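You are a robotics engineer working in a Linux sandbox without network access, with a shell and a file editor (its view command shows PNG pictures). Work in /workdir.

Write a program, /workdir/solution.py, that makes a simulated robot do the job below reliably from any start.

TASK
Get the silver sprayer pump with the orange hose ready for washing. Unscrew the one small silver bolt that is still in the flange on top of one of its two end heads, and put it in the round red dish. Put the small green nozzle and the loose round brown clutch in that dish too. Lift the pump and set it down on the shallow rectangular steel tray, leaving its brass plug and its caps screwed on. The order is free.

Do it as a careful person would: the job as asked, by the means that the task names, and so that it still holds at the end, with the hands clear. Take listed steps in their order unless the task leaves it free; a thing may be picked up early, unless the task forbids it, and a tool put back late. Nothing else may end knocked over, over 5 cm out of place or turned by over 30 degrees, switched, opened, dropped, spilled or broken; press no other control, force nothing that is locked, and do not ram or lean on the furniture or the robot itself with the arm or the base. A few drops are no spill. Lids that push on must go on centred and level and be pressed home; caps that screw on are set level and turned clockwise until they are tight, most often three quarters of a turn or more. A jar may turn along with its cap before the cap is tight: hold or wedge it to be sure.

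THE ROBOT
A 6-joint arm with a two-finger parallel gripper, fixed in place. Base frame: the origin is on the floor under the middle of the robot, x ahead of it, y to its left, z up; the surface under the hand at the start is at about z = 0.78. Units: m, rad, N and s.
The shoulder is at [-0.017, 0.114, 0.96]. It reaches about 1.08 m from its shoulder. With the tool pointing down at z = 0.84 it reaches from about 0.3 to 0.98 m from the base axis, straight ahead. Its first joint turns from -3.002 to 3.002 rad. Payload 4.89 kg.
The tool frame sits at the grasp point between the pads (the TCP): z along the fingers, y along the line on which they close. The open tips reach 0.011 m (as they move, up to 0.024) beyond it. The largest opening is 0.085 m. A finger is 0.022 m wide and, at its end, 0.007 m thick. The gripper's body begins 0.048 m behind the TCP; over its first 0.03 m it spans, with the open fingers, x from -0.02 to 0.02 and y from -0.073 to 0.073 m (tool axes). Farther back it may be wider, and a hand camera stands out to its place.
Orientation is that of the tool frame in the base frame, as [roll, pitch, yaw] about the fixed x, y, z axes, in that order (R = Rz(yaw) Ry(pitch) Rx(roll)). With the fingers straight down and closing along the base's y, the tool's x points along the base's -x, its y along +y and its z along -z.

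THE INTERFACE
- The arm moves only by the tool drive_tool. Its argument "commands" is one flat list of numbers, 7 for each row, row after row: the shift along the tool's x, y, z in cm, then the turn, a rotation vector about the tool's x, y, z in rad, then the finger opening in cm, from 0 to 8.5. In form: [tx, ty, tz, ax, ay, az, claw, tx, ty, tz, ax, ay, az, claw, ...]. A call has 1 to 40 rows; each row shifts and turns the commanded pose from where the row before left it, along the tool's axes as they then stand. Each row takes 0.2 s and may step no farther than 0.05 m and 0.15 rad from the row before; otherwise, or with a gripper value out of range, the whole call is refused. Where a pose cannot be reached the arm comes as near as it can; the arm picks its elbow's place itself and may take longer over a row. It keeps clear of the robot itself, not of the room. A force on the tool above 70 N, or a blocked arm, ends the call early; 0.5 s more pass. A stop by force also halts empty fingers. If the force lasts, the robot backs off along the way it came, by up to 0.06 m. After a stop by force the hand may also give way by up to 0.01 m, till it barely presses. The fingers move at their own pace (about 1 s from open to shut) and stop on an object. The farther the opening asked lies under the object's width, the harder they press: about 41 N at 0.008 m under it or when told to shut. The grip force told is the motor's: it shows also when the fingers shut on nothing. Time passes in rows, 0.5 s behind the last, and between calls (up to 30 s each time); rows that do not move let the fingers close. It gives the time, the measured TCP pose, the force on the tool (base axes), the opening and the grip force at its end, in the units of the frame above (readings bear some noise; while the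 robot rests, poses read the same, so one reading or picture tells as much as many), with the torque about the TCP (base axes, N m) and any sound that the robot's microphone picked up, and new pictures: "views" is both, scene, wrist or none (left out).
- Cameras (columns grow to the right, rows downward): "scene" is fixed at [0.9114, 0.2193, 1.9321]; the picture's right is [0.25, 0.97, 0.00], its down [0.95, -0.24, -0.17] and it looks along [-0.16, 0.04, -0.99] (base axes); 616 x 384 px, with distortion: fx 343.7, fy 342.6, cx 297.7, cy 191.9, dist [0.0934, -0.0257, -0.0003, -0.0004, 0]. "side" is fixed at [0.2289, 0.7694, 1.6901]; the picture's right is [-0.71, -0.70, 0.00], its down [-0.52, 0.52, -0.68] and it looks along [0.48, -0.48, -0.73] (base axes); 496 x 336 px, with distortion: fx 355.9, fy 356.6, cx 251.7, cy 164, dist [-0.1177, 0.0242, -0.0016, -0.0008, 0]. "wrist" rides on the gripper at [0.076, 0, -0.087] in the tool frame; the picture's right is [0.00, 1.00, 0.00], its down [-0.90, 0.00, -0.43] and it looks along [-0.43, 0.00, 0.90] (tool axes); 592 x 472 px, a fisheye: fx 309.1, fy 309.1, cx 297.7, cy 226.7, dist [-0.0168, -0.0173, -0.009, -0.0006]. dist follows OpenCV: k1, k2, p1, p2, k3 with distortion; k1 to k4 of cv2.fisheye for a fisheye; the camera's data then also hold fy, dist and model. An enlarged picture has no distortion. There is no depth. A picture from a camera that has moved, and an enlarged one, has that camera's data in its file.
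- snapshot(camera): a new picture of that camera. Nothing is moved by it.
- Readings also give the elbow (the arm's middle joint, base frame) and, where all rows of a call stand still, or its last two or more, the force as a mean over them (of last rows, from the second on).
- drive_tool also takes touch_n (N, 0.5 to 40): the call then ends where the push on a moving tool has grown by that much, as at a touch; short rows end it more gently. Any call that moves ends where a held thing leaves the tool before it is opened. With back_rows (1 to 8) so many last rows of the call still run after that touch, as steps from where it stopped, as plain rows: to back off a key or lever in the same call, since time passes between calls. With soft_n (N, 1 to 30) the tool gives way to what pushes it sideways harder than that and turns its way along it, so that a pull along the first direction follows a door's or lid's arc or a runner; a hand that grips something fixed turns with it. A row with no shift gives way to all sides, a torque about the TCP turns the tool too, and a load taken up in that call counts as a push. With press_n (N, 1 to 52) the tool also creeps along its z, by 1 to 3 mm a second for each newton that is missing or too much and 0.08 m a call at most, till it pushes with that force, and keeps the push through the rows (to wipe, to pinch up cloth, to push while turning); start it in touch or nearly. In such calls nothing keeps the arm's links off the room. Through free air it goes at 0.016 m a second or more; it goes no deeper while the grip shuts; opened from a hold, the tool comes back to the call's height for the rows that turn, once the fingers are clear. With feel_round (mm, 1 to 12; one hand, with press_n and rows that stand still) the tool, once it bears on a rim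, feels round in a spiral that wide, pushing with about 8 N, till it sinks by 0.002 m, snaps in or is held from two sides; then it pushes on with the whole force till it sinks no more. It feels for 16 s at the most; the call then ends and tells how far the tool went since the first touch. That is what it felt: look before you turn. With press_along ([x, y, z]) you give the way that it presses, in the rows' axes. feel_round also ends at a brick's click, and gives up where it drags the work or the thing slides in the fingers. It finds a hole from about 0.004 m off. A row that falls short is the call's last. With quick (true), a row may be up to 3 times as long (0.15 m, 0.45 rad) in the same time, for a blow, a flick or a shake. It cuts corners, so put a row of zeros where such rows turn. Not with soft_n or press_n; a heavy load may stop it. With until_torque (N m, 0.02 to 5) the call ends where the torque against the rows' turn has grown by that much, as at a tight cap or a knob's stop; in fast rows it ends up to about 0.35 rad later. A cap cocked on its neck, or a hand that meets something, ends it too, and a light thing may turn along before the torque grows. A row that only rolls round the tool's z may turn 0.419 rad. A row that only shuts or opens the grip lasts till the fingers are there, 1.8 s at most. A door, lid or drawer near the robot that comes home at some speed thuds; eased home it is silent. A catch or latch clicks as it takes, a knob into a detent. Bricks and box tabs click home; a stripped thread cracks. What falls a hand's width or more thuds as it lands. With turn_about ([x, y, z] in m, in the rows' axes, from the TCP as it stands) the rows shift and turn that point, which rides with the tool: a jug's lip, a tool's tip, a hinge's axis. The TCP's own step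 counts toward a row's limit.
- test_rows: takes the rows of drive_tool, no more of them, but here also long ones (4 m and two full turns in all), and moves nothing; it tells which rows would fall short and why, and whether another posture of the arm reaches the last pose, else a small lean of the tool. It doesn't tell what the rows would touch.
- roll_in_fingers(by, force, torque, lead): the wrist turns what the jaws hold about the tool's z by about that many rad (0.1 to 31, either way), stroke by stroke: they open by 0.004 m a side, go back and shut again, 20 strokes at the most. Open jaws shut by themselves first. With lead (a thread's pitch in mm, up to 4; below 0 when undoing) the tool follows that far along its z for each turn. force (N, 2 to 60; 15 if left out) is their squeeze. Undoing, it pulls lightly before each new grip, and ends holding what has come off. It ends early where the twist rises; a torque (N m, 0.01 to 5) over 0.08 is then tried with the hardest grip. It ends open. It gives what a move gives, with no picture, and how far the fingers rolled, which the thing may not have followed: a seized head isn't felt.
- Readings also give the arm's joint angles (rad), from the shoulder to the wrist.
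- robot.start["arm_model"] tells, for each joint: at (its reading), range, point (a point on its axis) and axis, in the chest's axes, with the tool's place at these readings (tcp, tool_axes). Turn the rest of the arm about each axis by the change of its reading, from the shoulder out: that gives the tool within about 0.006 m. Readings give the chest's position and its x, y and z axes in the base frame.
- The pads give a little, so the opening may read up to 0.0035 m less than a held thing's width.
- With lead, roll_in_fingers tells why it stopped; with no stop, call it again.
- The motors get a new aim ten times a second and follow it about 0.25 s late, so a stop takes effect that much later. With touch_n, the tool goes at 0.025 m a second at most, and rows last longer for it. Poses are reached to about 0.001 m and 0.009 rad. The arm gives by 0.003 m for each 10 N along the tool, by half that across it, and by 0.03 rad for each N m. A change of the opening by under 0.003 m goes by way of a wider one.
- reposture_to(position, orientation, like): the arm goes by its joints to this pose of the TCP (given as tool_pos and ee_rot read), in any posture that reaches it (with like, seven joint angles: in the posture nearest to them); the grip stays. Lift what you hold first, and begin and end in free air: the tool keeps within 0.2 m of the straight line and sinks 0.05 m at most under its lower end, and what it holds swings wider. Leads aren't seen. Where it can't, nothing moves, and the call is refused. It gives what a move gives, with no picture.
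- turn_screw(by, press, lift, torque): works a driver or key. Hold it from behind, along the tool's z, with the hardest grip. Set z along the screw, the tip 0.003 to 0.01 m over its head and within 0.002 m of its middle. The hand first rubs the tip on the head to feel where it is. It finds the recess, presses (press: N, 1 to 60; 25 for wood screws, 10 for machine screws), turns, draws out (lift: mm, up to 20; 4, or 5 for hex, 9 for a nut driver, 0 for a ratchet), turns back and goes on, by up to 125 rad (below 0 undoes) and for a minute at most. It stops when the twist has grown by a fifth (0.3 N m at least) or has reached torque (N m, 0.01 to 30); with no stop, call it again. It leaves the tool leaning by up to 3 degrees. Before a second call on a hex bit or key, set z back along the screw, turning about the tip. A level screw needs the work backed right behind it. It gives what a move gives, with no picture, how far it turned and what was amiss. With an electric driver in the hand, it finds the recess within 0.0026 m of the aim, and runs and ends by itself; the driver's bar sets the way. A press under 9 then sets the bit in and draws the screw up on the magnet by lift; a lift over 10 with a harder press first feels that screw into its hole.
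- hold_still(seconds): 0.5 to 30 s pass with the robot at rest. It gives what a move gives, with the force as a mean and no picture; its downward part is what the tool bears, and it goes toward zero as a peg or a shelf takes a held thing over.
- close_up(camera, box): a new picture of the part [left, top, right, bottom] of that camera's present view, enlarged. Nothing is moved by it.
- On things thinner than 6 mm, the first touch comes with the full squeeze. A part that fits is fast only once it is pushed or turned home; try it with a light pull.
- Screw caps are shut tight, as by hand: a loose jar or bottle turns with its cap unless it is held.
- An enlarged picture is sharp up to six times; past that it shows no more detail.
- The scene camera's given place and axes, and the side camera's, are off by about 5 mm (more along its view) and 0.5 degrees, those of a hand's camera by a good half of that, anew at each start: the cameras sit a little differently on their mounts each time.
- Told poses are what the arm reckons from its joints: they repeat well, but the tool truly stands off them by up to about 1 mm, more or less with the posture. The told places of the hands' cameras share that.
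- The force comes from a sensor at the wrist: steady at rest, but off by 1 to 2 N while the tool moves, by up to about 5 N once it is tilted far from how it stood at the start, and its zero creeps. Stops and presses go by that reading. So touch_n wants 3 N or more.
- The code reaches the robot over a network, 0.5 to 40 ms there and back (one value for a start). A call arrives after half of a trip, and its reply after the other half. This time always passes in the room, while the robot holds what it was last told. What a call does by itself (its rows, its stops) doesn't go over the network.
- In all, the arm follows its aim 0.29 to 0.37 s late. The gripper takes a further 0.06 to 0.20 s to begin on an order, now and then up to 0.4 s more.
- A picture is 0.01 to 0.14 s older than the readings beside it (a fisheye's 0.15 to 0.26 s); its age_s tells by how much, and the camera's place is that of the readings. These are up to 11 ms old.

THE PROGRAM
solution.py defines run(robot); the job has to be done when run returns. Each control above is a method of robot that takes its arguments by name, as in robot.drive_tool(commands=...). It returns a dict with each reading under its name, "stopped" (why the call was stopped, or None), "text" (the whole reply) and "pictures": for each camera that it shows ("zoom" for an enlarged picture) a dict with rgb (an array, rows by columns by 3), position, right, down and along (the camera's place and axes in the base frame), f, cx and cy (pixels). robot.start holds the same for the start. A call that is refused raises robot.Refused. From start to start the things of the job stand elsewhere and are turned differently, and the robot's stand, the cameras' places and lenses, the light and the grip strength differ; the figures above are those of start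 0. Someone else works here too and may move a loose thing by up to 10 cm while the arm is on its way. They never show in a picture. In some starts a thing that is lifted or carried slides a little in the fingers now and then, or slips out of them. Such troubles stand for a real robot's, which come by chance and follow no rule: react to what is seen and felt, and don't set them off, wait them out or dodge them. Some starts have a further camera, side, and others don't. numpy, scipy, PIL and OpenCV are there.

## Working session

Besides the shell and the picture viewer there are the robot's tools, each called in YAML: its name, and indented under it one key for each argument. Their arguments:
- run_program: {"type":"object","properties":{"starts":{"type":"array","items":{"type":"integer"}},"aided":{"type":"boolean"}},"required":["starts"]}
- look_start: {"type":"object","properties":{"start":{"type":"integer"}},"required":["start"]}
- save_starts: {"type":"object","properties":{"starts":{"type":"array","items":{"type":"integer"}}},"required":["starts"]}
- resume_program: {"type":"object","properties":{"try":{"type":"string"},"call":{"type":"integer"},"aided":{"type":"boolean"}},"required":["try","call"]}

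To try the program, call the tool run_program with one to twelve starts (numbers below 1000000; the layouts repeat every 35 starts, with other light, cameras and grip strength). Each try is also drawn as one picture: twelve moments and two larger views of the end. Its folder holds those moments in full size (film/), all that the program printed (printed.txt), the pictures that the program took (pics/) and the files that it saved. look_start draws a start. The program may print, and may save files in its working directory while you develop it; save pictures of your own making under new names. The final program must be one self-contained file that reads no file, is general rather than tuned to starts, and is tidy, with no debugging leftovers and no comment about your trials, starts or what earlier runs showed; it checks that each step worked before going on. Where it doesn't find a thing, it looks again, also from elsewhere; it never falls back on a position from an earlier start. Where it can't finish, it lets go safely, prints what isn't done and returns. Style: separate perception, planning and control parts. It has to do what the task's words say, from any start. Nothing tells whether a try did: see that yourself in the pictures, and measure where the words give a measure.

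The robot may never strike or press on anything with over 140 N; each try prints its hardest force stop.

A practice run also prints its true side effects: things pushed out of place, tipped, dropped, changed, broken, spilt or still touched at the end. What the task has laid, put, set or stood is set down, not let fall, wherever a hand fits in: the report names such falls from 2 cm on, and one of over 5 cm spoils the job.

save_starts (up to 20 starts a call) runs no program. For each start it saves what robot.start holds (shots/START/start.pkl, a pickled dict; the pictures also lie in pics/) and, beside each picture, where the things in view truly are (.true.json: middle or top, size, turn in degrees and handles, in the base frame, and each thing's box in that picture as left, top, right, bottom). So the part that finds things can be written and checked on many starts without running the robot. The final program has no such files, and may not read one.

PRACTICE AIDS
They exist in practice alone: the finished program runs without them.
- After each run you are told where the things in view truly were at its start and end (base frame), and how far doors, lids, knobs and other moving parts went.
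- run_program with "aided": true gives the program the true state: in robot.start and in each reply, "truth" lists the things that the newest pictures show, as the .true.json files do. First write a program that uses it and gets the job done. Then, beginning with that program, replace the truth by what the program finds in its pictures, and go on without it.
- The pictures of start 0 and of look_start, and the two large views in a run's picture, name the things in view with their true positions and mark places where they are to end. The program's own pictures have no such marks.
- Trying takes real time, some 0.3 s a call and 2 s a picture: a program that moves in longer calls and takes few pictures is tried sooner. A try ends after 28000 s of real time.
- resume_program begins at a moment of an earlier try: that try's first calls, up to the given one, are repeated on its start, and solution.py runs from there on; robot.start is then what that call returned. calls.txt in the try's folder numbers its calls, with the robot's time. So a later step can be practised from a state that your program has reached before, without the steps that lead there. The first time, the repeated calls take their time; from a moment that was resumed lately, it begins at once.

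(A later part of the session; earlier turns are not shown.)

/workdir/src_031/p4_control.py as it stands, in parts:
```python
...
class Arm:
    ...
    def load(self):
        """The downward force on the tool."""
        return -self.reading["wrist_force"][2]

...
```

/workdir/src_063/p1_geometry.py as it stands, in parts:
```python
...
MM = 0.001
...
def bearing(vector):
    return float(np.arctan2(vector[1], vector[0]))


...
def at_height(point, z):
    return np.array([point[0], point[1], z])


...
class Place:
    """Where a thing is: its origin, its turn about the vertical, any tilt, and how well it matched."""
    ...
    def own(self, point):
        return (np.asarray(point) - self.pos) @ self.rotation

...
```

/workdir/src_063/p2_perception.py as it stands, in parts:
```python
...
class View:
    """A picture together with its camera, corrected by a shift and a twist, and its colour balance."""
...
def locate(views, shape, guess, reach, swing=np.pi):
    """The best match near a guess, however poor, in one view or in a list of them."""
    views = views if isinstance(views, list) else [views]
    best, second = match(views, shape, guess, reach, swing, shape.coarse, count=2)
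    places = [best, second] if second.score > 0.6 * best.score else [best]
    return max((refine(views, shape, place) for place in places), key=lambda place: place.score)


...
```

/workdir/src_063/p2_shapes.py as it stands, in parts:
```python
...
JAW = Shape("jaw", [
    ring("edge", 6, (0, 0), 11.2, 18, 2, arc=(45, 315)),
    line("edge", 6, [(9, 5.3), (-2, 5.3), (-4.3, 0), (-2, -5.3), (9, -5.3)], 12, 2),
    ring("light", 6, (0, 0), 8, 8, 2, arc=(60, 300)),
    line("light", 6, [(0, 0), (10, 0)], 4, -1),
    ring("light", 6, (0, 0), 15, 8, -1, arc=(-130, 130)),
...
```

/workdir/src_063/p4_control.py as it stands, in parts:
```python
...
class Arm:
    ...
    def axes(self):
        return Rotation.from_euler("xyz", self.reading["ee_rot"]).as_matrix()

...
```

run_program:
  starts: [151,152,153,154,155,156,157,158,159,160,161,162]

```text
start 151: the program ran to its end; ended at 725 s after 334 calls; force stops 0; side effects: none; picture: runs/063_start151/film.png
truly, at the start (base frame, m): green nozzle middle [0.644, 0.36, 0.784], turned -158.0 degrees; red tank lid middle [1.012, 0.019, 0.794], turned 22.0 degrees; sprayer pump middle [0.77, 0.475, 0.825], turned -82.0 degrees; steel parts tray middle [0.45, 0.23, 0.791], turned -90.0 degrees; loose clutch middle [0.646, 0.32, 0.785], turned -90.0 degrees; blue rag middle [0.72, 0.067, 0.793]; small screwdriver middle [0.595, 0.049, 0.786], turned 162.0 degrees; 4.5 mm T-handle hex key middle [0.666, -0.032, 0.785], turned -80.0 degrees; grease cup middle [0.775, 0.381, 0.833], turned 98.0 degrees; 10 mm spanner middle [0.729, 0.332, 0.783], turned -92.0 degrees; long T-spanner middle [0.702, -0.014, 0.796], turned 16.0 degrees; 3 mm T-handle hex key middle [0.714, -0.048, 0.787], turned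 -117.0 degrees; 4 mm T-handle hex key middle [0.794, -0.009, 0.785], turned -86.0 degrees; steel pin middle [0.8, 0.034, 0.789], turned -172.0 degrees; clutch drum middle [0.693, 0.464, 0.825], turned to 0.0 degrees (shut 0.0, open 360.0); 3 mm T-handle hex key middle [0.822, -0.03, 0.787], turned -98.0 degrees
truly, at the end (base frame, m): green nozzle middle [0.965, 0.019, 0.798], turned 160.0 degrees; red tank lid middle [1.012, 0.019, 0.794], turned 22.0 degrees; right head's rear bolt hole middle [0.57, 0.284, 0.85], turned -1.0 degrees; sprayer pump middle [0.448, 0.228, 0.827], turned -1.0 degrees; steel parts tray middle [0.45, 0.229, 0.791], turned -90.0 degrees; loose clutch middle [1.01, 0.019, 0.797], turned -131.0 degrees; drain plug middle [0.449, 0.282, 0.866], turned -1.0 degrees; clutch drum middle [0.447, 0.15, 0.829], turned to 0.1 degrees (shut 0.0, open 360.0); grease cup middle [0.354, 0.221, 0.835], turned 179.0 degrees; grease cup middle [0.542, 0.219, 0.835], turned 179.0 degrees; oil cap middle [0.449, 0.315, 0.829], turned -1.0 degrees; small screwdriver middle [0.595, 0.049, 0.786], turned 162.0 degrees; 4.5 mm T-handle hex key middle [0.666, -0.032, 0.785], turned -80.0 degrees; blue rag middle [0.72, 0.067, 0.793]; long T-spanner middle [0.702, -0.014, 0.796], turned 16.0 degrees; 10 mm spanner middle [0.726, 0.332, 0.783], turned -92.0 degrees
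truly, parts that move: clutch drum turns from 0 (shut) to 360 (open) degrees: 0 at the start, 0 to 0.2 on the way, 0.1 at the end; clutch rotor turns from 0 (shut) to 360 (open) degrees: 0 at the start, 0 to 0 on the way, 0 at the end; primer bulb slides from 0 (shut) to 6 (open) mm: -0 at the start, -0 to -0 on the way, -0 at the end
While trying to put the clutch in the dish: the clutch is no longer where it was.

start 152: the program ran to its end; ended at 773 s after 346 calls; force stops 0; side effects: none; picture: runs/063_start152/film.png
truly, at the start (base frame, m): green nozzle middle [0.644, 0.36, 0.784], turned -158.0 degrees; red tank lid middle [0.957, 0.03, 0.794], turned 0.0 degrees; sprayer pump middle [0.77, 0.475, 0.825], turned -82.0 degrees; steel parts tray middle [0.45, 0.23, 0.791], turned -90.0 degrees; loose clutch middle [0.646, 0.32, 0.785], turned -90.0 degrees; clutch rotor middle [0.425, 0.675, 0.84], turned to -0.0 degrees (shut 0.0, open 360.0); stripped engine middle [0.451, 0.697, 0.844], turned -90.0 degrees; primer bulb middle [0.395, 0.737, 0.873], slid to -0.0 (shut 0.0, open 0.006); short T-spanner middle [0.544, 0.51, 0.786], turned 18.0 degrees; choke lever middle [0.437, 0.771, 0.893], turned to 0.0 degrees (shut 0.0, open 60.0); clutch rotor middle [0.661, 0.635, 0.846], turned to 0.0 degrees (shut 0.0, open 360.0); clutch drum middle [0.693, 0.464, 0.825], turned to 0.0 degrees (shut 0.0, open 360.0); black-hooded engine middle [0.679, 0.686, 0.87], turned -90.0 degrees; square timber block middle [0.615, 0.712, 0.798], turned -90.0 degrees; valve cover middle [0.693, 0.593, 0.787], turned -70.0 degrees; grease cup middle [0.749, 0.567, 0.833], turned 98.0 degrees
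truly, at the end (base frame, m): green nozzle middle [0.943, 0.009, 0.788], turned 146.0 degrees; red tank lid middle [0.957, 0.03, 0.794], turned 0.0 degrees; right head's rear bolt hole middle [0.569, 0.287, 0.85], turned -1.0 degrees; sprayer pump middle [0.448, 0.23, 0.827], turned -1.0 degrees; steel parts tray middle [0.449, 0.23, 0.791], turned -90.0 degrees; loose clutch middle [0.976, 0.048, 0.797], turned 179.0 degrees; drain plug middle [0.448, 0.284, 0.866], turned -1.0 degrees; clutch drum middle [0.447, 0.153, 0.829], turned to 0.1 degrees (shut 0.0, open 360.0); grease cup middle [0.354, 0.224, 0.835], turned 179.0 degrees; grease cup middle [0.542, 0.222, 0.835], turned 179.0 degrees; oil cap middle [0.449, 0.318, 0.829], turned -1.0 degrees; small screwdriver middle [0.595, 0.049, 0.786], turned 162.0 degrees; 4.5 mm T-handle hex key middle [0.666, -0.032, 0.785], turned -80.0 degrees; blue rag middle [0.72, 0.067, 0.793]; long T-spanner middle [0.702, -0.014, 0.796], turned 16.0 degrees; 10 mm spanner middle [0.726, 0.332, 0.783], turned -91.0 degrees
truly, parts that move: clutch rotor turns from 0 (shut) to 360 (open) degrees: -0 at the start, -0 to -0 on the way, -0 at the end; primer bulb slides from 0 (shut) to 6 (open) mm: -0 at the start, -0 to -0 on the way, -0 at the end; choke lever turns from 0 (shut) to 60 (open) degrees: 0 at the start, 0 to 0 on the way, 0 at the end; clutch rotor turns from 0 (shut) to 360 (open) degrees: 0 at the start, 0 to 0 on the way, 0 at the end; clutch drum turns from 0 (shut) to 360 (open) degrees: 0 at the start, 0 to 0.2 on the way, 0.1 at the end; clutch rotor turns from 0 (shut) to 360 (open) degrees: 0 at the start, 0 to 0 on the way, 0 at the end
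While trying to put the nozzle in the dish: the fingers have missed the nozzle.

start 153: the program ran to its end; ended at 1025 s after 452 calls; force stops 0; side effects: none; picture: runs/063_start153/film.png
truly, at the start (base frame, m): green nozzle middle [0.644, 0.31, 0.784], turned -158.0 degrees; red tank lid middle [0.993, -0.018, 0.794], turned 168.0 degrees; sprayer pump middle [0.769, 0.425, 0.825], turned -82.0 degrees; steel parts tray middle [0.45, 0.18, 0.791], turned -90.0 degrees; loose clutch middle [0.646, 0.271, 0.785], turned -90.0 degrees; long T-spanner middle [0.702, -0.064, 0.796], turned 16.0 degrees; small screwdriver middle [0.595, -0.001, 0.786], turned 162.0 degrees; 4.5 mm T-handle hex key middle [0.666, -0.082, 0.785], turned -80.0 degrees; blue rag middle [0.72, 0.017, 0.793]; 3 mm T-handle hex key middle [0.714, -0.098, 0.787], turned -117.0 degrees; green screwdriver middle [0.755, -0.364, 0.941], turned -58.0 degrees; yellow screwdriver middle [0.888, -0.29, 0.943], turned -59.0 degrees; cleaning brush middle [0.806, -0.344, 0.94], turned 122.0 degrees; 4 mm T-handle hex key middle [0.794, -0.059, 0.785], turned -86.0 degrees; steel pin middle [0.8, -0.016, 0.789], turned -172.0 degrees; 19 mm plug spanner middle [0.834, -0.308, 0.945], turned -59.0 degrees
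truly, at the end (base frame, m): green nozzle middle [0.946, -0.019, 0.788], turned 159.0 degrees; red tank lid middle [0.993, -0.018, 0.794], turned 168.0 degrees; right head's rear bolt hole middle [0.571, 0.238, 0.851], turned 0.0 degrees; sprayer pump middle [0.45, 0.181, 0.827], turned 0.0 degrees; steel parts tray middle [0.45, 0.18, 0.791], turned -90.0 degrees; loose clutch middle [0.993, -0.024, 0.796], turned -165.0 degrees; drain plug middle [0.45, 0.235, 0.866], turned 0.0 degrees; clutch drum middle [0.45, 0.104, 0.829], turned to -0.1 degrees (shut 0.0, open 360.0); grease cup middle [0.356, 0.174, 0.835], turned 180.0 degrees; grease cup middle [0.544, 0.173, 0.835], turned 180.0 degrees; oil cap middle [0.451, 0.269, 0.829], turned 0.0 degrees; small screwdriver middle [0.595, -0.001, 0.786], turned 162.0 degrees; 4.5 mm T-handle hex key middle [0.666, -0.082, 0.785], turned -80.0 degrees; blue rag middle [0.72, 0.017, 0.793]; long T-spanner middle [0.702, -0.064, 0.796], turned 16.0 degrees; 10 mm spanner middle [0.729, 0.283, 0.783], turned -92.0 degrees
truly, parts that move: clutch drum turns from 0 (shut) to 360 (open) degrees: 0 at the start, -0.1 to 0 on the way, -0.1 at the end; clutch rotor turns from 0 (shut) to 360 (open) degrees: 0 at the start, 0 to 0 on the way, 0 at the end; primer bulb slides from 0 (shut) to 6 (open) mm: -0 at the start, -0 to -0 on the way, -0 at the end
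While trying to unscrew the bolt and put it in the dish: the 10 mm spanner has slipped out of the fingers.
While trying to unscrew the bolt and put it in the dish: the 10 mm spanner has slipped out of the fingers.

start 154: the program ran to its end; ended at 1243 s after 573 calls; force stops 0; side effects: none; picture: runs/063_start154/film.png
truly, at the start (base frame, m): green nozzle middle [0.644, 0.36, 0.784], turned -158.0 degrees; red tank lid middle [1.032, 0.045, 0.794], turned 102.0 degrees; sprayer pump middle [0.77, 0.475, 0.825], turned -82.0 degrees; steel parts tray middle [0.45, 0.23, 0.791], turned -90.0 degrees; loose clutch middle [0.646, 0.32, 0.785], turned -90.0 degrees; short T-spanner middle [0.544, 0.51, 0.786], turned 18.0 degrees; clutch drum middle [0.693, 0.464, 0.825], turned to 0.0 degrees (shut 0.0, open 360.0); clutch rotor middle [0.425, 0.675, 0.84], turned to -0.0 degrees (shut 0.0, open 360.0); 10 mm spanner middle [0.729, 0.332, 0.783], turned -92.0 degrees; stripped engine middle [0.451, 0.697, 0.844], turned -90.0 degrees; grease cup middle [0.775, 0.381, 0.833], turned 98.0 degrees; clutch rotor middle [0.661, 0.635, 0.846], turned to 0.0 degrees (shut 0.0, open 360.0); primer bulb middle [0.395, 0.737, 0.873], slid to -0.0 (shut 0.0, open 0.006); small screwdriver middle [0.595, 0.049, 0.786], turned 162.0 degrees; grease cup middle [0.749, 0.567, 0.833], turned 98.0 degrees; valve cover middle [0.693, 0.593, 0.787], turned -70.0 degrees
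truly, at the end (base frame, m): green nozzle middle [1.021, 0.025, 0.788], turned 142.0 degrees; red tank lid middle [1.032, 0.045, 0.794], turned 102.0 degrees; right head's rear bolt hole middle [0.57, 0.287, 0.85], turned 0.0 degrees; sprayer pump middle [0.448, 0.23, 0.827], turned 0.0 degrees; steel parts tray middle [0.449, 0.229, 0.791], turned -90.0 degrees; loose clutch middle [1.013, 0.058, 0.796], turned -106.0 degrees; drain plug middle [0.449, 0.284, 0.866], turned 0.0 degrees; clutch drum middle [0.448, 0.153, 0.829], turned to 0.1 degrees (shut 0.0, open 360.0); grease cup middle [0.354, 0.223, 0.835], turned 180.0 degrees; grease cup middle [0.542, 0.222, 0.835], turned 180.0 degrees; oil cap middle [0.449, 0.318, 0.829], turned 0.0 degrees; small screwdriver middle [0.595, 0.049, 0.786], turned 162.0 degrees; 4.5 mm T-handle hex key middle [0.666, -0.032, 0.785], turned -80.0 degrees; blue rag middle [0.72, 0.067, 0.793]; long T-spanner middle [0.702, -0.014, 0.796], turned 16.0 degrees; 10 mm spanner middle [0.728, 0.332, 0.783], turned -92.0 degrees
truly, parts that move: clutch drum turns from 0 (shut) to 360 (open) degrees: 0 at the start, 0 to 0.1 on the way, 0.1 at the end; clutch rotor turns from 0 (shut) to 360 (open) degrees: -0 at the start, -0 to -0 on the way, -0 at the end; clutch rotor turns from 0 (shut) to 360 (open) degrees: 0 at the start, 0 to 0 on the way, 0 at the end; primer bulb slides from 0 (shut) to 6 (open) mm: -0 at the start, -0 to -0 on the way, -0 at the end; clutch rotor turns from 0 (shut) to 360 (open) degrees: 0 at the start, 0 to 0 on the way, 0 at the end; starter handle slides from 0 (shut) to 450 (open) mm: -0 at the start, -0 to -0 on the way, -0 at the end
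While trying to put the clutch in the dish: the fingers have missed the clutch.
While trying to unscrew the bolt and put it in the dish: the 10 mm spanner has slipped out of the fingers.
While trying to unscrew the bolt and put it in the dish: the 10 mm spanner has slipped out of the fingers.
While trying to unscrew the bolt and put it in the dish: the 10 mm spanner has slipped out of the fingers.
While trying to unscrew the bolt and put it in the dish: the 10 mm spanner has slipped out of the fingers.

start 155: the program ran to its end; ended at 737 s after 328 calls; force stops 0; side effects: none; picture: runs/063_start155/film.png
truly, at the start (base frame, m): green nozzle middle [0.644, 0.41, 0.784], turned -158.0 degrees; red tank lid middle [0.999, 0.072, 0.794], turned 130.0 degrees; sprayer pump middle [0.77, 0.525, 0.825], turned -82.0 degrees; steel parts tray middle [0.45, 0.28, 0.791], turned -90.0 degrees; loose clutch middle [0.646, 0.37, 0.785], turned -90.0 degrees; 24 mm spanner middle [0.48, -0.322, 0.787], turned -88.0 degrees; green screwdriver middle [0.755, -0.264, 0.941], turned -58.0 degrees; cleaning brush middle [0.806, -0.245, 0.94], turned 122.0 degrees; long T-spanner middle [0.702, 0.036, 0.796], turned 16.0 degrees; 4.5 mm T-handle hex key middle [0.666, 0.018, 0.785], turned -80.0 degrees; small screwdriver middle [0.595, 0.099, 0.786], turned 162.0 degrees; 19 mm plug spanner middle [0.834, -0.208, 0.945], turned -59.0 degrees; tool tray middle [0.831, -0.235, 0.942], turned -58.0 degrees
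truly, at the end (base frame, m): red tank lid middle [0.999, 0.072, 0.794], turned 130.0 degrees; right head's rear bolt hole middle [0.572, 0.338, 0.851], turned 0.0 degrees; sprayer pump middle [0.45, 0.282, 0.826], turned 0.0 degrees; steel parts tray middle [0.45, 0.28, 0.791], turned -90.0 degrees; loose clutch middle [0.998, 0.069, 0.796], turned -164.0 degrees; drain plug middle [0.451, 0.335, 0.866], turned 0.0 degrees; clutch drum middle [0.45, 0.205, 0.826], turned to -0.0 degrees (shut 0.0, open 360.0); grease cup middle [0.356, 0.275, 0.834], turned 180.0 degrees; grease cup middle [0.544, 0.274, 0.834], turned 180.0 degrees; oil cap middle [0.451, 0.37, 0.83], turned 0.0 degrees; small screwdriver middle [0.595, 0.099, 0.786], turned 162.0 degrees; 4.5 mm T-handle hex key middle [0.666, 0.018, 0.785], turned -80.0 degrees; blue rag middle [0.72, 0.117, 0.793]; long T-spanner middle [0.702, 0.036, 0.796], turned 16.0 degrees; 10 mm spanner middle [0.729, 0.382, 0.783], turned -92.0 degrees; short T-spanner middle [0.544, 0.56, 0.786], turned 18.0 degrees
truly, parts that move: clutch drum turns from 0 (shut) to 360 (open) degrees: 0 at the start, 0 to 0 on the way, -0 at the end; clutch rotor turns from 0 (shut) to 360 (open) degrees: 0 at the start, 0 to 0 on the way, -0 at the end; primer bulb slides from 0 (shut) to 6 (open) mm: -0 at the start, -0 to -0 on the way, -0 at the end
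While trying to put the nozzle in the dish: the nozzle has slipped out of the fingers.
While trying to unscrew the bolt and put it in the dish: the bolt has slipped out of the fingers.

start 156: the program ran to its end; ended at 2099 s after 1049 calls; force stops 0; side effects: green nozzle was let fall 2 cm into its place; picture: runs/063_start156/film.png
truly, at the start (base frame, m): green nozzle middle [0.644, 0.36, 0.784], turned -158.0 degrees; red tank lid middle [1.047, 0.022, 0.794], turned -177.0 degrees; sprayer pump middle [0.769, 0.475, 0.825], turned -82.0 degrees; steel parts tray middle [0.45, 0.23, 0.791], turned -90.0 degrees; loose clutch middle [0.646, 0.321, 0.785], turned -90.0 degrees; long T-spanner middle [0.702, -0.014, 0.796], turned 16.0 degrees; 4.5 mm T-handle hex key middle [0.666, -0.032, 0.785], turned -80.0 degrees; small screwdriver middle [0.595, 0.049, 0.786], turned 162.0 degrees; green screwdriver middle [0.755, -0.314, 0.941], turned -58.0 degrees; 3 mm T-handle hex key middle [0.714, -0.048, 0.787], turned -117.0 degrees; cleaning brush middle [0.806, -0.294, 0.94], turned 122.0 degrees; blue rag middle [0.72, 0.067, 0.793]; 19 mm plug spanner middle [0.834, -0.258, 0.945], turned -59.0 degrees; yellow screwdriver middle [0.888, -0.24, 0.943], turned -59.0 degrees; teal screwdriver middle [0.906, -0.227, 0.943], turned -57.0 degrees; tool tray middle [0.831, -0.285, 0.942], turned -58.0 degrees
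truly, at the end (base frame, m): green nozzle middle [1.072, 0.028, 0.788], turned 143.0 degrees; red tank lid middle [1.047, 0.022, 0.794], turned -177.0 degrees; sprayer pump middle [0.449, 0.229, 0.827], turned 0.0 degrees; steel parts tray middle [0.45, 0.23, 0.791], turned -90.0 degrees; loose clutch middle [1.014, 0.024, 0.796], turned -116.0 degrees; head bolt middle [0.57, 0.286, 0.853], turned 0.0 degrees; 10 mm spanner middle [0.736, 0.332, 0.783], turned -95.0 degrees; grease cup middle [0.543, 0.221, 0.835], turned 180.0 degrees; chain sprocket middle [0.81, 0.519, 0.782], turned -90.0 degrees; drain plug middle [0.449, 0.283, 0.866], turned 0.0 degrees; oil cap middle [0.45, 0.317, 0.829], turned 0.0 degrees; blue rag middle [0.72, 0.067, 0.793]; air filter cover middle [0.81, 0.578, 0.791], turned -100.0 degrees; short T-spanner middle [0.544, 0.51, 0.786], turned 18.0 degrees; valve cover middle [0.692, 0.594, 0.787], turned -70.0 degrees; clutch rotor middle [0.661, 0.635, 0.846], turned to 0.0 degrees (shut 0.0, open 360.0)
truly, parts that move: clutch drum turns from 0 (shut) to 360 (open) degrees: 0 at the start, -0.1 to 0.1 on the way, -0 at the end; clutch rotor turns from 0 (shut) to 360 (open) degrees: 0 at the start, 0 to 0 on the way, 0 at the end; primer bulb slides from 0 (shut) to 6 (open) mm: -0 at the start, -0 to -0 on the way, -0 at the end; clutch rotor turns from 0 (shut) to 360 (open) degrees: 0 at the start, 0 to 0 on the way, 0 at the end; clutch rotor turns from 0 (shut) to 360 (open) degrees: -0 at the start, -0 to -0 on the way, -0 at the end; choke lever turns from 0 (shut) to 60 (open) degrees: 0 at the start, 0 to 0 on the way, 0 at the end; starter handle slides from 0 (shut) to 450 (open) mm: -0 at the start, -0 to -0 on the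 way, -0 at the end
While trying to put the clutch in the dish: the clutch has slipped out of the fingers.
While trying to put the clutch in the dish: the clutch has slipped out of the fingers.
While trying to put the clutch in the dish: the clutch has slipped out of the fingers.
While trying to set the pump in the tray: the pump has slipped out of the fingers.
While trying to unscrew the bolt and put it in the dish: the spanner's jaw is not seen in the hand.
While trying to unscrew the bolt and put it in the dish: the spanner's jaw is not seen in the hand.
While trying to unscrew the bolt and put it in the dish: the spanner's jaw is not seen in the hand.
While trying to unscrew the bolt and put it in the dish: the 10 mm spanner has slipped out of the fingers.
While trying to unscrew the bolt and put it in the dish: the spanner's jaw is not seen in the hand.
While trying to unscrew the bolt and put it in the dish: the spanner's jaw is not seen in the hand.
While trying to unscrew the bolt and put it in the dish: the spanner's jaw is not seen in the hand.
While trying to unscrew the bolt and put it in the dish: the spanner's jaw is not seen in the hand.
While trying to unscrew the bolt and put it in the dish: the spanner's jaw is not seen in the hand.
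While trying to unscrew the bolt and put it in the dish: the spanner's jaw is not seen in the hand.
While trying to unscrew the bolt and put it in the dish: the 10 mm spanner has slipped out of the fingers.
While trying to unscrew the bolt and put it in the dish: the spanner's jaw is not seen in the hand.
Not done: unscrew the bolt and put it in the dish.

start 157: the program ran to its end; ended at 878 s after 401 calls; force stops 0; side effects: none; picture: runs/063_start157/film.png
truly, at the start (base frame, m): green nozzle middle [0.644, 0.36, 0.784], turned -158.0 degrees; red tank lid middle [1.062, 0.002, 0.794], turned 117.0 degrees; sprayer pump middle [0.77, 0.475, 0.825], turned -82.0 degrees; steel parts tray middle [0.45, 0.23, 0.791], turned -90.0 degrees; loose clutch middle [0.646, 0.32, 0.785], turned -90.0 degrees; small screwdriver middle [0.595, 0.049, 0.786], turned 162.0 degrees; blue rag middle [0.72, 0.067, 0.793]; 10 mm spanner middle [0.729, 0.332, 0.783], turned -92.0 degrees; 4.5 mm T-handle hex key middle [0.666, -0.032, 0.785], turned -80.0 degrees; grease cup middle [0.775, 0.381, 0.833], turned 98.0 degrees; clutch drum middle [0.693, 0.464, 0.825], turned to 0.0 degrees (shut 0.0, open 360.0); long T-spanner middle [0.702, -0.014, 0.796], turned 16.0 degrees; head bolt middle [0.843, 0.363, 0.853], turned -82.0 degrees; short T-spanner middle [0.544, 0.51, 0.786], turned 18.0 degrees
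truly, at the end (base frame, m): green nozzle middle [1.022, -0.021, 0.793], turned -22.0 degrees; red tank lid middle [1.062, 0.002, 0.794], turned 117.0 degrees; right head's rear bolt hole middle [0.572, 0.287, 0.851], turned -1.0 degrees; sprayer pump middle [0.45, 0.231, 0.826], turned -1.0 degrees; steel parts tray middle [0.451, 0.229, 0.791], turned -90.0 degrees; loose clutch middle [1.042, 0.017, 0.796], turned -168.0 degrees; drain plug middle [0.451, 0.284, 0.866], turned -1.0 degrees; clutch drum middle [0.449, 0.154, 0.826], turned to -0.0 degrees (shut 0.0, open 360.0); grease cup middle [0.356, 0.225, 0.834], turned 179.0 degrees; grease cup middle [0.544, 0.222, 0.834], turned 179.0 degrees; oil cap middle [0.451, 0.319, 0.83], turned -1.0 degrees; small screwdriver middle [0.595, 0.049, 0.786], turned 162.0 degrees; 4.5 mm T-handle hex key middle [0.666, -0.032, 0.785], turned -80.0 degrees; blue rag middle [0.72, 0.067, 0.793]; long T-spanner middle [0.702, -0.014, 0.796], turned 16.0 degrees; 10 mm spanner middle [0.729, 0.332, 0.783], turned -92.0 degrees
truly, parts that move: clutch drum turns from 0 (shut) to 360 (open) degrees: 0 at the start, 0 to 0 on the way, -0 at the end; clutch rotor turns from 0 (shut) to 360 (open) degrees: 0 at the start, 0 to 0 on the way, 0 at the end; primer bulb slides from 0 (shut) to 6 (open) mm: -0 at the start, -0 to -0 on the way, -0 at the end; clutch rotor turns from 0 (shut) to 360 (open) degrees: 0 at the start, 0 to 0 on the way, 0 at the end; choke lever turns from 0 (shut) to 60 (open) degrees: -0 at the start, -0 to -0 on the way, -0 at the end; clutch rotor turns from 0 (shut) to 360 (open) degrees: -0 at the start, -0 to -0 on the way, -0 at the end
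While trying to put the nozzle in the dish: the nozzle has slipped out of the fingers.
While trying to put the nozzle in the dish: the fingers have missed the nozzle.

start 158: the program ran to its end; ended at 708 s after 311 calls; force stops 0; side effects: none; picture: runs/063_start158/film.png
truly, at the start (base frame, m): green nozzle middle [0.644, 0.31, 0.784], turned -158.0 degrees; red tank lid middle [0.996, -0.015, 0.794], turned 22.0 degrees; sprayer pump middle [0.77, 0.425, 0.825], turned -82.0 degrees; steel parts tray middle [0.45, 0.18, 0.791], turned -90.0 degrees; loose clutch middle [0.646, 0.27, 0.785], turned -90.0 degrees; long T-spanner middle [0.702, -0.064, 0.796], turned 16.0 degrees; green screwdriver middle [0.755, -0.364, 0.941], turned -58.0 degrees; small screwdriver middle [0.595, -0.001, 0.786], turned 162.0 degrees; 4.5 mm T-handle hex key middle [0.666, -0.082, 0.785], turned -80.0 degrees; cleaning brush middle [0.806, -0.345, 0.94], turned 122.0 degrees; 3 mm T-handle hex key middle [0.714, -0.098, 0.787], turned -117.0 degrees; blue rag middle [0.72, 0.017, 0.793]; 19 mm plug spanner middle [0.834, -0.308, 0.945], turned -59.0 degrees; 24 mm spanner middle [0.48, -0.422, 0.787], turned -88.0 degrees; tool tray middle [0.831, -0.335, 0.942], turned -58.0 degrees; yellow screwdriver middle [0.888, -0.29, 0.943], turned -59.0 degrees
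truly, at the end (base frame, m): green nozzle middle [0.952, -0.015, 0.798], turned 161.0 degrees; red tank lid middle [0.996, -0.015, 0.794], turned 22.0 degrees; right head's rear bolt hole middle [0.568, 0.236, 0.85], turned -1.0 degrees; sprayer pump middle [0.446, 0.18, 0.827], turned -1.0 degrees; steel parts tray middle [0.449, 0.18, 0.791], turned -90.0 degrees; loose clutch middle [0.993, -0.014, 0.797], turned 177.0 degrees; drain plug middle [0.447, 0.234, 0.866], turned -1.0 degrees; clutch drum middle [0.445, 0.103, 0.829], turned to 0.2 degrees (shut 0.0, open 360.0); grease cup middle [0.352, 0.174, 0.835], turned 179.0 degrees; grease cup middle [0.54, 0.171, 0.835], turned 179.0 degrees; oil cap middle [0.447, 0.268, 0.829], turned -1.0 degrees; small screwdriver middle [0.595, -0.001, 0.786], turned 162.0 degrees; 4.5 mm T-handle hex key middle [0.666, -0.082, 0.785], turned -80.0 degrees; blue rag middle [0.72, 0.017, 0.793]; long T-spanner middle [0.702, -0.064, 0.796], turned 16.0 degrees; 10 mm spanner middle [0.728, 0.281, 0.783], turned -92.0 degrees
truly, parts that move: clutch drum turns from 0 (shut) to 360 (open) degrees: 0 at the start, 0 to 0.3 on the way, 0.2 at the end; clutch rotor turns from 0 (shut) to 360 (open) degrees: 0 at the start, 0 to 0 on the way, 0 at the end; primer bulb slides from 0 (shut) to 6 (open) mm: -0 at the start, -0 to -0 on the way, -0 at the end; clutch rotor turns from 0 (shut) to 360 (open) degrees: 0 at the start, 0 to 0 on the way, 0 at the end; clutch rotor turns from 0 (shut) to 360 (open) degrees: -0 at the start, -0 to -0 on the way, -0 at the end

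start 159: the program ran to its end; ended at 719 s after 324 calls; force stops 0; side effects: none; picture: runs/063_start159/film.png
truly, at the start (base frame, m): green nozzle middle [0.644, 0.36, 0.784], turned -158.0 degrees; red tank lid middle [1.018, 0.012, 0.794], turned -2.0 degrees; sprayer pump middle [0.77, 0.475, 0.825], turned -82.0 degrees; steel parts tray middle [0.45, 0.23, 0.791], turned -90.0 degrees; loose clutch middle [0.646, 0.32, 0.785], turned -90.0 degrees; small screwdriver middle [0.595, 0.049, 0.786], turned 162.0 degrees; 10 mm spanner middle [0.729, 0.332, 0.783], turned -92.0 degrees; blue rag middle [0.72, 0.067, 0.793]; grease cup middle [0.775, 0.381, 0.833], turned 98.0 degrees; clutch drum middle [0.693, 0.464, 0.825], turned to 0.0 degrees (shut 0.0, open 360.0); 4.5 mm T-handle hex key middle [0.666, -0.032, 0.785], turned -80.0 degrees; long T-spanner middle [0.702, -0.014, 0.796], turned 16.0 degrees; short T-spanner middle [0.544, 0.51, 0.786], turned 18.0 degrees; head bolt middle [0.843, 0.363, 0.853], turned -82.0 degrees; 3 mm T-handle hex key middle [0.714, -0.048, 0.787], turned -117.0 degrees; 4 mm T-handle hex key middle [0.794, -0.009, 0.785], turned -86.0 degrees
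truly, at the end (base frame, m): green nozzle middle [0.969, 0.007, 0.792], turned -165.0 degrees; red tank lid middle [1.018, 0.012, 0.794], turned -2.0 degrees; right head's rear bolt hole middle [0.571, 0.29, 0.85], turned 0.0 degrees; sprayer pump middle [0.45, 0.232, 0.827], turned 0.0 degrees; steel parts tray middle [0.45, 0.23, 0.791], turned -90.0 degrees; loose clutch middle [1.017, 0.016, 0.796], turned -146.0 degrees; drain plug middle [0.45, 0.286, 0.866], turned 0.0 degrees; clutch drum middle [0.45, 0.155, 0.829], turned to 0.0 degrees (shut 0.0, open 360.0); grease cup middle [0.356, 0.224, 0.835], turned -180.0 degrees; grease cup middle [0.544, 0.225, 0.835], turned -180.0 degrees; oil cap middle [0.45, 0.32, 0.829], turned 0.0 degrees; small screwdriver middle [0.595, 0.049, 0.786], turned 162.0 degrees; 4.5 mm T-handle hex key middle [0.666, -0.032, 0.785], turned -80.0 degrees; blue rag middle [0.72, 0.067, 0.793]; long T-spanner middle [0.702, -0.014, 0.796], turned 16.0 degrees; 10 mm spanner middle [0.729, 0.331, 0.783], turned -93.0 degrees
truly, parts that move: clutch drum turns from 0 (shut) to 360 (open) degrees: 0 at the start, 0 to 0.1 on the way, 0 at the end; clutch rotor turns from 0 (shut) to 360 (open) degrees: 0 at the start, 0 to 0 on the way, 0 at the end; primer bulb slides from 0 (shut) to 6 (open) mm: -0 at the start, -0 to -0 on the way, -0 at the end; clutch rotor turns from 0 (shut) to 360 (open) degrees: 0 at the start, 0 to 0 on the way, 0 at the end; clutch rotor turns from 0 (shut) to 360 (open) degrees: -0 at the start, -0 to -0 on the way, -0 at the end; choke lever turns from 0 (shut) to 60 (open) degrees: 0 at the start, 0 to 0 on the way, 0 at the end

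start 160: the program ran to its end; ended at 752 s after 326 calls; force stops 0; side effects: none; picture: runs/063_start160/film.png
truly, at the start (base frame, m): green nozzle middle [0.644, 0.36, 0.784], turned -158.0 degrees; red tank lid middle [1.049, -0.021, 0.794], turned -1.0 degrees; sprayer pump middle [0.77, 0.475, 0.825], turned -82.0 degrees; steel parts tray middle [0.45, 0.23, 0.791], turned -90.0 degrees; loose clutch middle [0.646, 0.32, 0.785], turned -90.0 degrees; short T-spanner middle [0.544, 0.51, 0.786], turned 18.0 degrees; clutch drum middle [0.693, 0.464, 0.825], turned to 0.0 degrees (shut 0.0, open 360.0); clutch rotor middle [0.425, 0.675, 0.84], turned to -0.0 degrees (shut 0.0, open 360.0); stripped engine middle [0.451, 0.697, 0.844], turned -90.0 degrees; 10 mm spanner middle [0.729, 0.332, 0.783], turned -92.0 degrees; grease cup middle [0.775, 0.381, 0.833], turned 98.0 degrees; clutch rotor middle [0.661, 0.635, 0.846], turned to 0.0 degrees (shut 0.0, open 360.0); primer bulb middle [0.395, 0.737, 0.873], slid to -0.0 (shut 0.0, open 0.006); grease cup middle [0.749, 0.567, 0.833], turned 98.0 degrees; valve cover middle [0.693, 0.593, 0.787], turned -70.0 degrees; choke lever middle [0.437, 0.771, 0.893], turned to 0.0 degrees (shut 0.0, open 60.0)
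truly, at the end (base frame, m): green nozzle middle [1.029, -0.043, 0.791], turned -179.0 degrees; red tank lid middle [1.049, -0.021, 0.794], turned -1.0 degrees; right head's rear bolt hole middle [0.569, 0.289, 0.851], turned 0.0 degrees; sprayer pump middle [0.448, 0.233, 0.826], turned 0.0 degrees; steel parts tray middle [0.451, 0.23, 0.791], turned -90.0 degrees; loose clutch middle [1.024, -0.007, 0.797], turned -67.0 degrees; drain plug middle [0.448, 0.286, 0.866], turned 0.0 degrees; clutch drum middle [0.448, 0.156, 0.826], turned to -0.0 degrees (shut 0.0, open 360.0); grease cup middle [0.354, 0.226, 0.834], turned 180.0 degrees; grease cup middle [0.542, 0.225, 0.834], turned 180.0 degrees; oil cap middle [0.449, 0.321, 0.83], turned 0.0 degrees; small screwdriver middle [0.595, 0.049, 0.786], turned 162.0 degrees; 4.5 mm T-handle hex key middle [0.666, -0.032, 0.785], turned -80.0 degrees; blue rag middle [0.72, 0.067, 0.793]; long T-spanner middle [0.702, -0.014, 0.796], turned 16.0 degrees; 10 mm spanner middle [0.728, 0.333, 0.783], turned -92.0 degrees
truly, parts that move: clutch drum turns from 0 (shut) to 360 (open) degrees: 0 at the start, 0 to 0 on the way, -0 at the end; clutch rotor turns from 0 (shut) to 360 (open) degrees: -0 at the start, -0 to -0 on the way, -0 at the end; clutch rotor turns from 0 (shut) to 360 (open) degrees: 0 at the start, 0 to 0 on the way, 0 at the end; primer bulb slides from 0 (shut) to 6 (open) mm: -0 at the start, -0 to -0 on the way, -0 at the end; choke lever turns from 0 (shut) to 60 (open) degrees: 0 at the start, 0 to 0 on the way, 0 at the end; clutch rotor turns from 0 (shut) to 360 (open) degrees: 0 at the start, 0 to 0 on the way, 0 at the end

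start 161: the program ran to its end; ended at 845 s after 363 calls; force stops 0; side effects: none; picture: runs/063_start161/film.png
truly, at the start (base frame, m): green nozzle middle [0.644, 0.36, 0.784], turned -158.0 degrees; red tank lid middle [1.001, -0.016, 0.794], turned 4.0 degrees; sprayer pump middle [0.77, 0.475, 0.825], turned -82.0 degrees; steel parts tray middle [0.45, 0.23, 0.791], turned -90.0 degrees; loose clutch middle [0.646, 0.32, 0.785], turned -90.0 degrees; short T-spanner middle [0.544, 0.51, 0.786], turned 18.0 degrees; clutch drum middle [0.693, 0.464, 0.825], turned to 0.0 degrees (shut 0.0, open 360.0); grease cup middle [0.775, 0.381, 0.833], turned 98.0 degrees; 10 mm spanner middle [0.729, 0.332, 0.783], turned -92.0 degrees; clutch rotor middle [0.425, 0.675, 0.84], turned to -0.0 degrees (shut 0.0, open 360.0); stripped engine middle [0.451, 0.697, 0.844], turned -90.0 degrees; clutch rotor middle [0.661, 0.635, 0.846], turned to 0.0 degrees (shut 0.0, open 360.0); grease cup middle [0.749, 0.567, 0.833], turned 98.0 degrees; drain plug middle [0.822, 0.482, 0.865], turned -82.0 degrees; valve cover middle [0.693, 0.593, 0.787], turned -70.0 degrees; head bolt middle [0.843, 0.363, 0.853], turned -82.0 degrees
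truly, at the end (base frame, m): green nozzle middle [0.962, 0.005, 0.788], turned 143.0 degrees; red tank lid middle [1.001, -0.016, 0.794], turned 4.0 degrees; right head's rear bolt hole middle [0.571, 0.287, 0.851], turned -1.0 degrees; sprayer pump middle [0.449, 0.232, 0.826], turned -1.0 degrees; steel parts tray middle [0.449, 0.23, 0.791], turned -90.0 degrees; loose clutch middle [0.998, -0.017, 0.797], turned -171.0 degrees; drain plug middle [0.45, 0.285, 0.866], turned -1.0 degrees; clutch drum middle [0.448, 0.155, 0.826], turned to 0.0 degrees (shut 0.0, open 360.0); grease cup middle [0.355, 0.226, 0.834], turned 179.0 degrees; grease cup middle [0.543, 0.223, 0.834], turned 179.0 degrees; oil cap middle [0.451, 0.32, 0.83], turned -1.0 degrees; small screwdriver middle [0.595, 0.049, 0.786], turned 162.0 degrees; 4.5 mm T-handle hex key middle [0.666, -0.032, 0.785], turned -80.0 degrees; blue rag middle [0.72, 0.067, 0.793]; long T-spanner middle [0.702, -0.014, 0.796], turned 16.0 degrees; 10 mm spanner middle [0.729, 0.332, 0.783], turned -92.0 degrees
truly, parts that move: clutch drum turns from 0 (shut) to 360 (open) degrees: 0 at the start, 0 to 0 on the way, 0 at the end; clutch rotor turns from 0 (shut) to 360 (open) degrees: -0 at the start, -0 to -0 on the way, -0 at the end; clutch rotor turns from 0 (shut) to 360 (open) degrees: 0 at the start, 0 to 0 on the way, 0 at the end; clutch rotor turns from 0 (shut) to 360 (open) degrees: 0 at the start, 0 to 0 on the way, -0 at the end; primer bulb slides from 0 (shut) to 6 (open) mm: -0 at the start, -0 to -0 on the way, -0 at the end
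While trying to set the pump in the tray: the pump has slipped out of the fingers.
While trying to unscrew the bolt and put it in the dish: the bolt has slipped out of the fingers.

start 162: the program ran to its end; ended at 851 s after 376 calls; force stops 0; side effects: none; picture: runs/063_start162/film.png
truly, at the start (base frame, m): green nozzle middle [0.644, 0.36, 0.784], turned -158.0 degrees; red tank lid middle [1.047, 0.022, 0.794], turned -121.0 degrees; sprayer pump middle [0.77, 0.475, 0.825], turned -82.0 degrees; steel parts tray middle [0.45, 0.23, 0.791], turned -90.0 degrees; loose clutch middle [0.646, 0.32, 0.785], turned -90.0 degrees; small screwdriver middle [0.595, 0.049, 0.786], turned 162.0 degrees; short T-spanner middle [0.544, 0.51, 0.786], turned 18.0 degrees
truly, at the end (base frame, m): green nozzle middle [1.053, 0.074, 0.788], turned 169.0 degrees; red tank lid middle [1.047, 0.022, 0.794], turned -121.0 degrees; right head's rear bolt hole middle [0.571, 0.29, 0.851], turned 0.0 degrees; sprayer pump middle [0.45, 0.232, 0.826], turned 0.0 degrees; steel parts tray middle [0.45, 0.229, 0.791], turned -90.0 degrees; loose clutch middle [1.016, 0.022, 0.799], turned -67.0 degrees; drain plug middle [0.45, 0.285, 0.866], turned 0.0 degrees; clutch drum middle [0.45, 0.155, 0.826], turned to 0.1 degrees (shut 0.0, open 360.0); grease cup middle [0.356, 0.224, 0.834], turned -180.0 degrees; grease cup middle [0.544, 0.225, 0.834], turned -180.0 degrees; oil cap middle [0.45, 0.32, 0.83], turned 0.0 degrees; small screwdriver middle [0.595, 0.049, 0.786], turned 162.0 degrees; 4.5 mm T-handle hex key middle [0.666, -0.032, 0.785], turned -80.0 degrees; blue rag middle [0.72, 0.067, 0.793]; long T-spanner middle [0.702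, -0.014, 0.796], turned 16.0 degrees; 10 mm spanner middle [0.729, 0.334, 0.783], turned -92.0 degrees
truly, parts that move: clutch rotor turns from 0 (shut) to 360 (open) degrees: 0 at the start, 0 to 0 on the way, 0 at the end; clutch drum turns from 0 (shut) to 360 (open) degrees: 0 at the start, 0 to 0.1 on the way, 0.1 at the end; primer bulb slides from 0 (shut) to 6 (open) mm: -0 at the start, -0 to -0 on the way, -0 at the end; choke lever turns from 0 (shut) to 60 (open) degrees: 0 at the start, 0 to 0 on the way, 0 at the end
While trying to put the nozzle in the dish: the fingers have missed the nozzle.
```

```bash
cd /workdir && python3 dev/dishes2.py 063 151:1.012:0.019 152:0.957:0.03 153:0.993:-0.018 154:1.032:0.045 155:0.999:0.072 156:1.047:0.022 157:1.062:0.002 158:0.996:-0.015 159:1.018:0.012 160:1.049:-0.021 161:1.001:-0.016 162:1.047:0.022; python3 - <<'EOF'
import glob,json,numpy as np,cv2
def jaws(run):
    out=[]
    for f in sorted(glob.glob('/workdir/runs/%s/pics/*_zoom.json'%run),key=lambda f:int(f.split('/')[-1].split('_')[0])):
        d=json.load(open(f)); p=np.array(d['position'])
        if abs(p[2]-(0.78+0.105+0.0244+0.087))<0.003: out.append(f[:-5]+'.png')
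    return out
a=jaws('063_start156'); b=jaws('063_start151'); print([f.split('/')[-1] for f in a],[f.split('/')[-1] for f in b])
ims=[cv2.resize(cv2.imread(f),(300,300)) for f in a[:3]+b[:2]]
cv2.imwrite('/workdir/v/b.png',np.hstack(ims))
EOF
```

```text
['326_zoom.png', '399_zoom.png', '471_zoom.png', '608_zoom.png', '679_zoom.png', '785_zoom.png', '852_zoom.png', '915_zoom.png', '980_zoom.png', '1106_zoom.png'] ['222_zoom.png']
```

View /workdir/v/a.png

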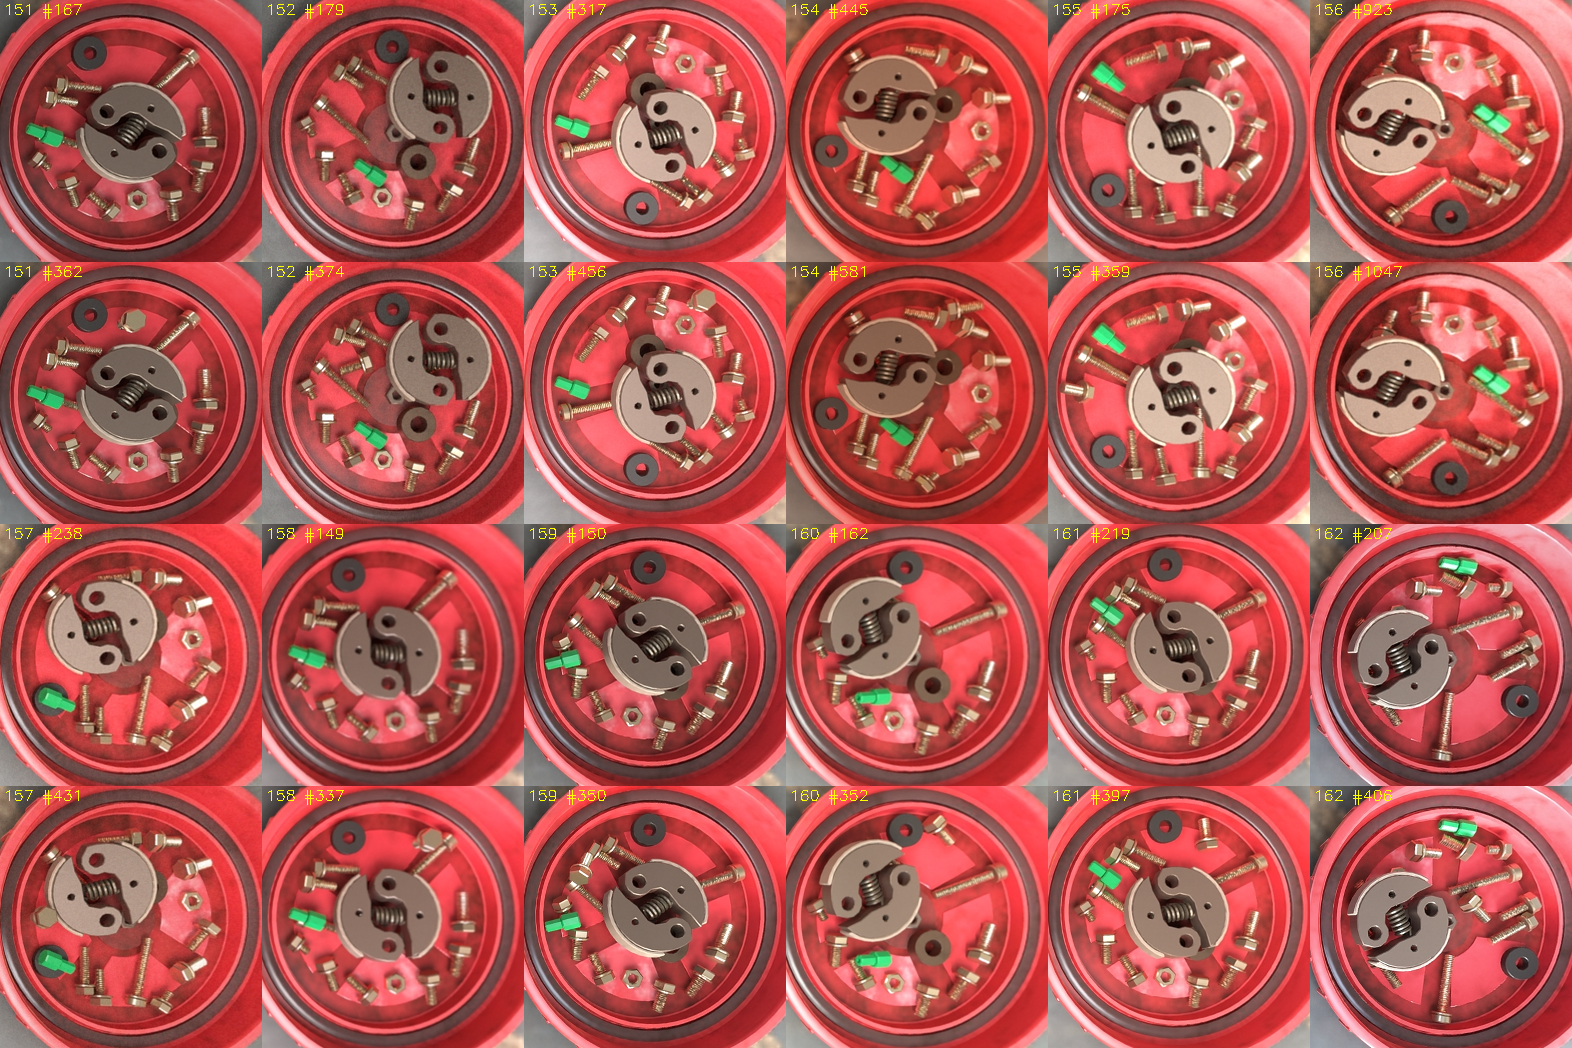

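View /workdir/v/b.png

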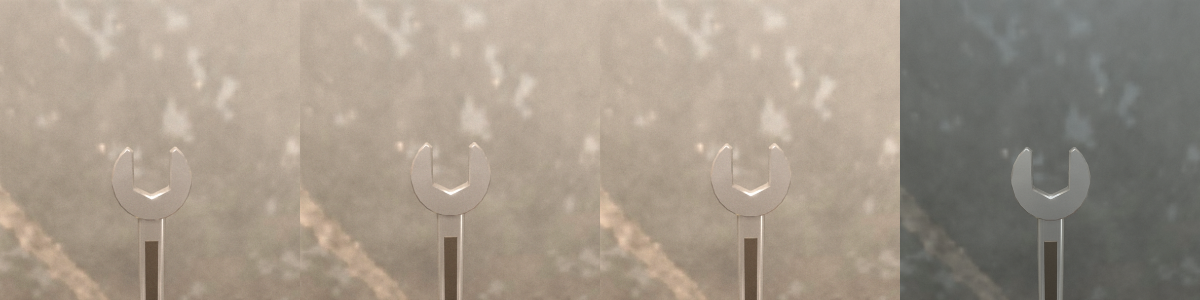

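```bash
cd /workdir && cat > dev/t39.py <<'EOF'
import json,glob,sys,pickle,os
exec(open('/workdir/dev/core.py').read())
def pic(f):
    d=json.load(open(f)); d['rgb']=cv2.imread(f[:-5]+'.png')[...,::-1]; return View(d,balance=np.ones(3))
def cases():
    out=[]
    for run in sorted(glob.glob('/workdir/runs/05[3459]_*')+glob.glob('/workdir/runs/06[03]_*')):
        k=0
        for f in sorted(glob.glob(run+'/pics/*_zoom.json'),key=lambda f:int(f.split('/')[-1].split('_')[0])):
            d=json.load(open(f)); p=np.array(d['position'])
            if abs(p[2]-(0.78+0.105+0.0244+0.087))<0.003 and k<(3 if '156' in run else 1):
                k+=1; out.append(f)
    return out
def guess_of(v,z=0.8847):
    h,w=v.rgb.shape[:2]; ray=np.array([(w/2-v.centre[0])/v.focal[0],(h/2-v.centre[1])/v.focal[1],1])@v.axes
    p=v.position+ray*(z+6*MM-v.position[2])/ray[2]
    return Place(at_height(p,z),bearing(v.axes[0])+np.pi/2)
if __name__=='__main__':
    res=[]
    for f in cases():
        v=pic(f); g=guess_of(v)
        best=max((locate(v,JAW,guess_of(v,0.8847+dz*MM),12*MM,0.3) for dz in (-6,-3,0,3,6)),key=lambda p:p.score)
        res.append((round(best.score,2),f[14:26],np.round(guess_of(v,best.pos[2]).own(best.pos)*1000,1)[:2].tolist(),round((best.pos[2]-0.8847)*1000),f))
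    pickle.dump(res,open('/workdir/dev/jaws.pkl','wb'))
    print(len(res))
    for r in sorted(res)[:14]: print(r[:4])
    print(np.percentile([r[0] for r in res],[25,50,75]))
EOF
time python3 dev/t39.py
```

```text
61
(0.19, '063_start156', [-7.8, -0.3], 0)
(0.19, '063_start156', [-7.1, -0.2], 0)
(0.23, '063_start156', [-6.8, 0.1], 0)
(0.47, '054_start108', [-9.0, -1.0], -6)
(0.47, '054_start109', [-6.4, 0.2], -6)
(0.47, '063_start157', [-9.0, -0.4], 0)
(0.48, '055_start118', [-8.5, -0.1], -6)
(0.48, '055_start125', [-7.1, -0.9], -6)
(0.5, '053_start91/', [-7.0, -0.9], -3)
(0.5, '054_start110', [-6.4, 0.2], 0)
(0.5, '055_start126', [-7.8, -0.9], -3)
(0.51, '054_start113', [-7.8, -0.2], 0)
(0.51, '060_start142', [-7.4, -0.3], -3)
(0.52, '053_start97/', [-8.4, -0.3], 0)
[0.52 0.55 0.59]
real	0m8.306s
user	0m9.076s
sys	0m0.519s
```

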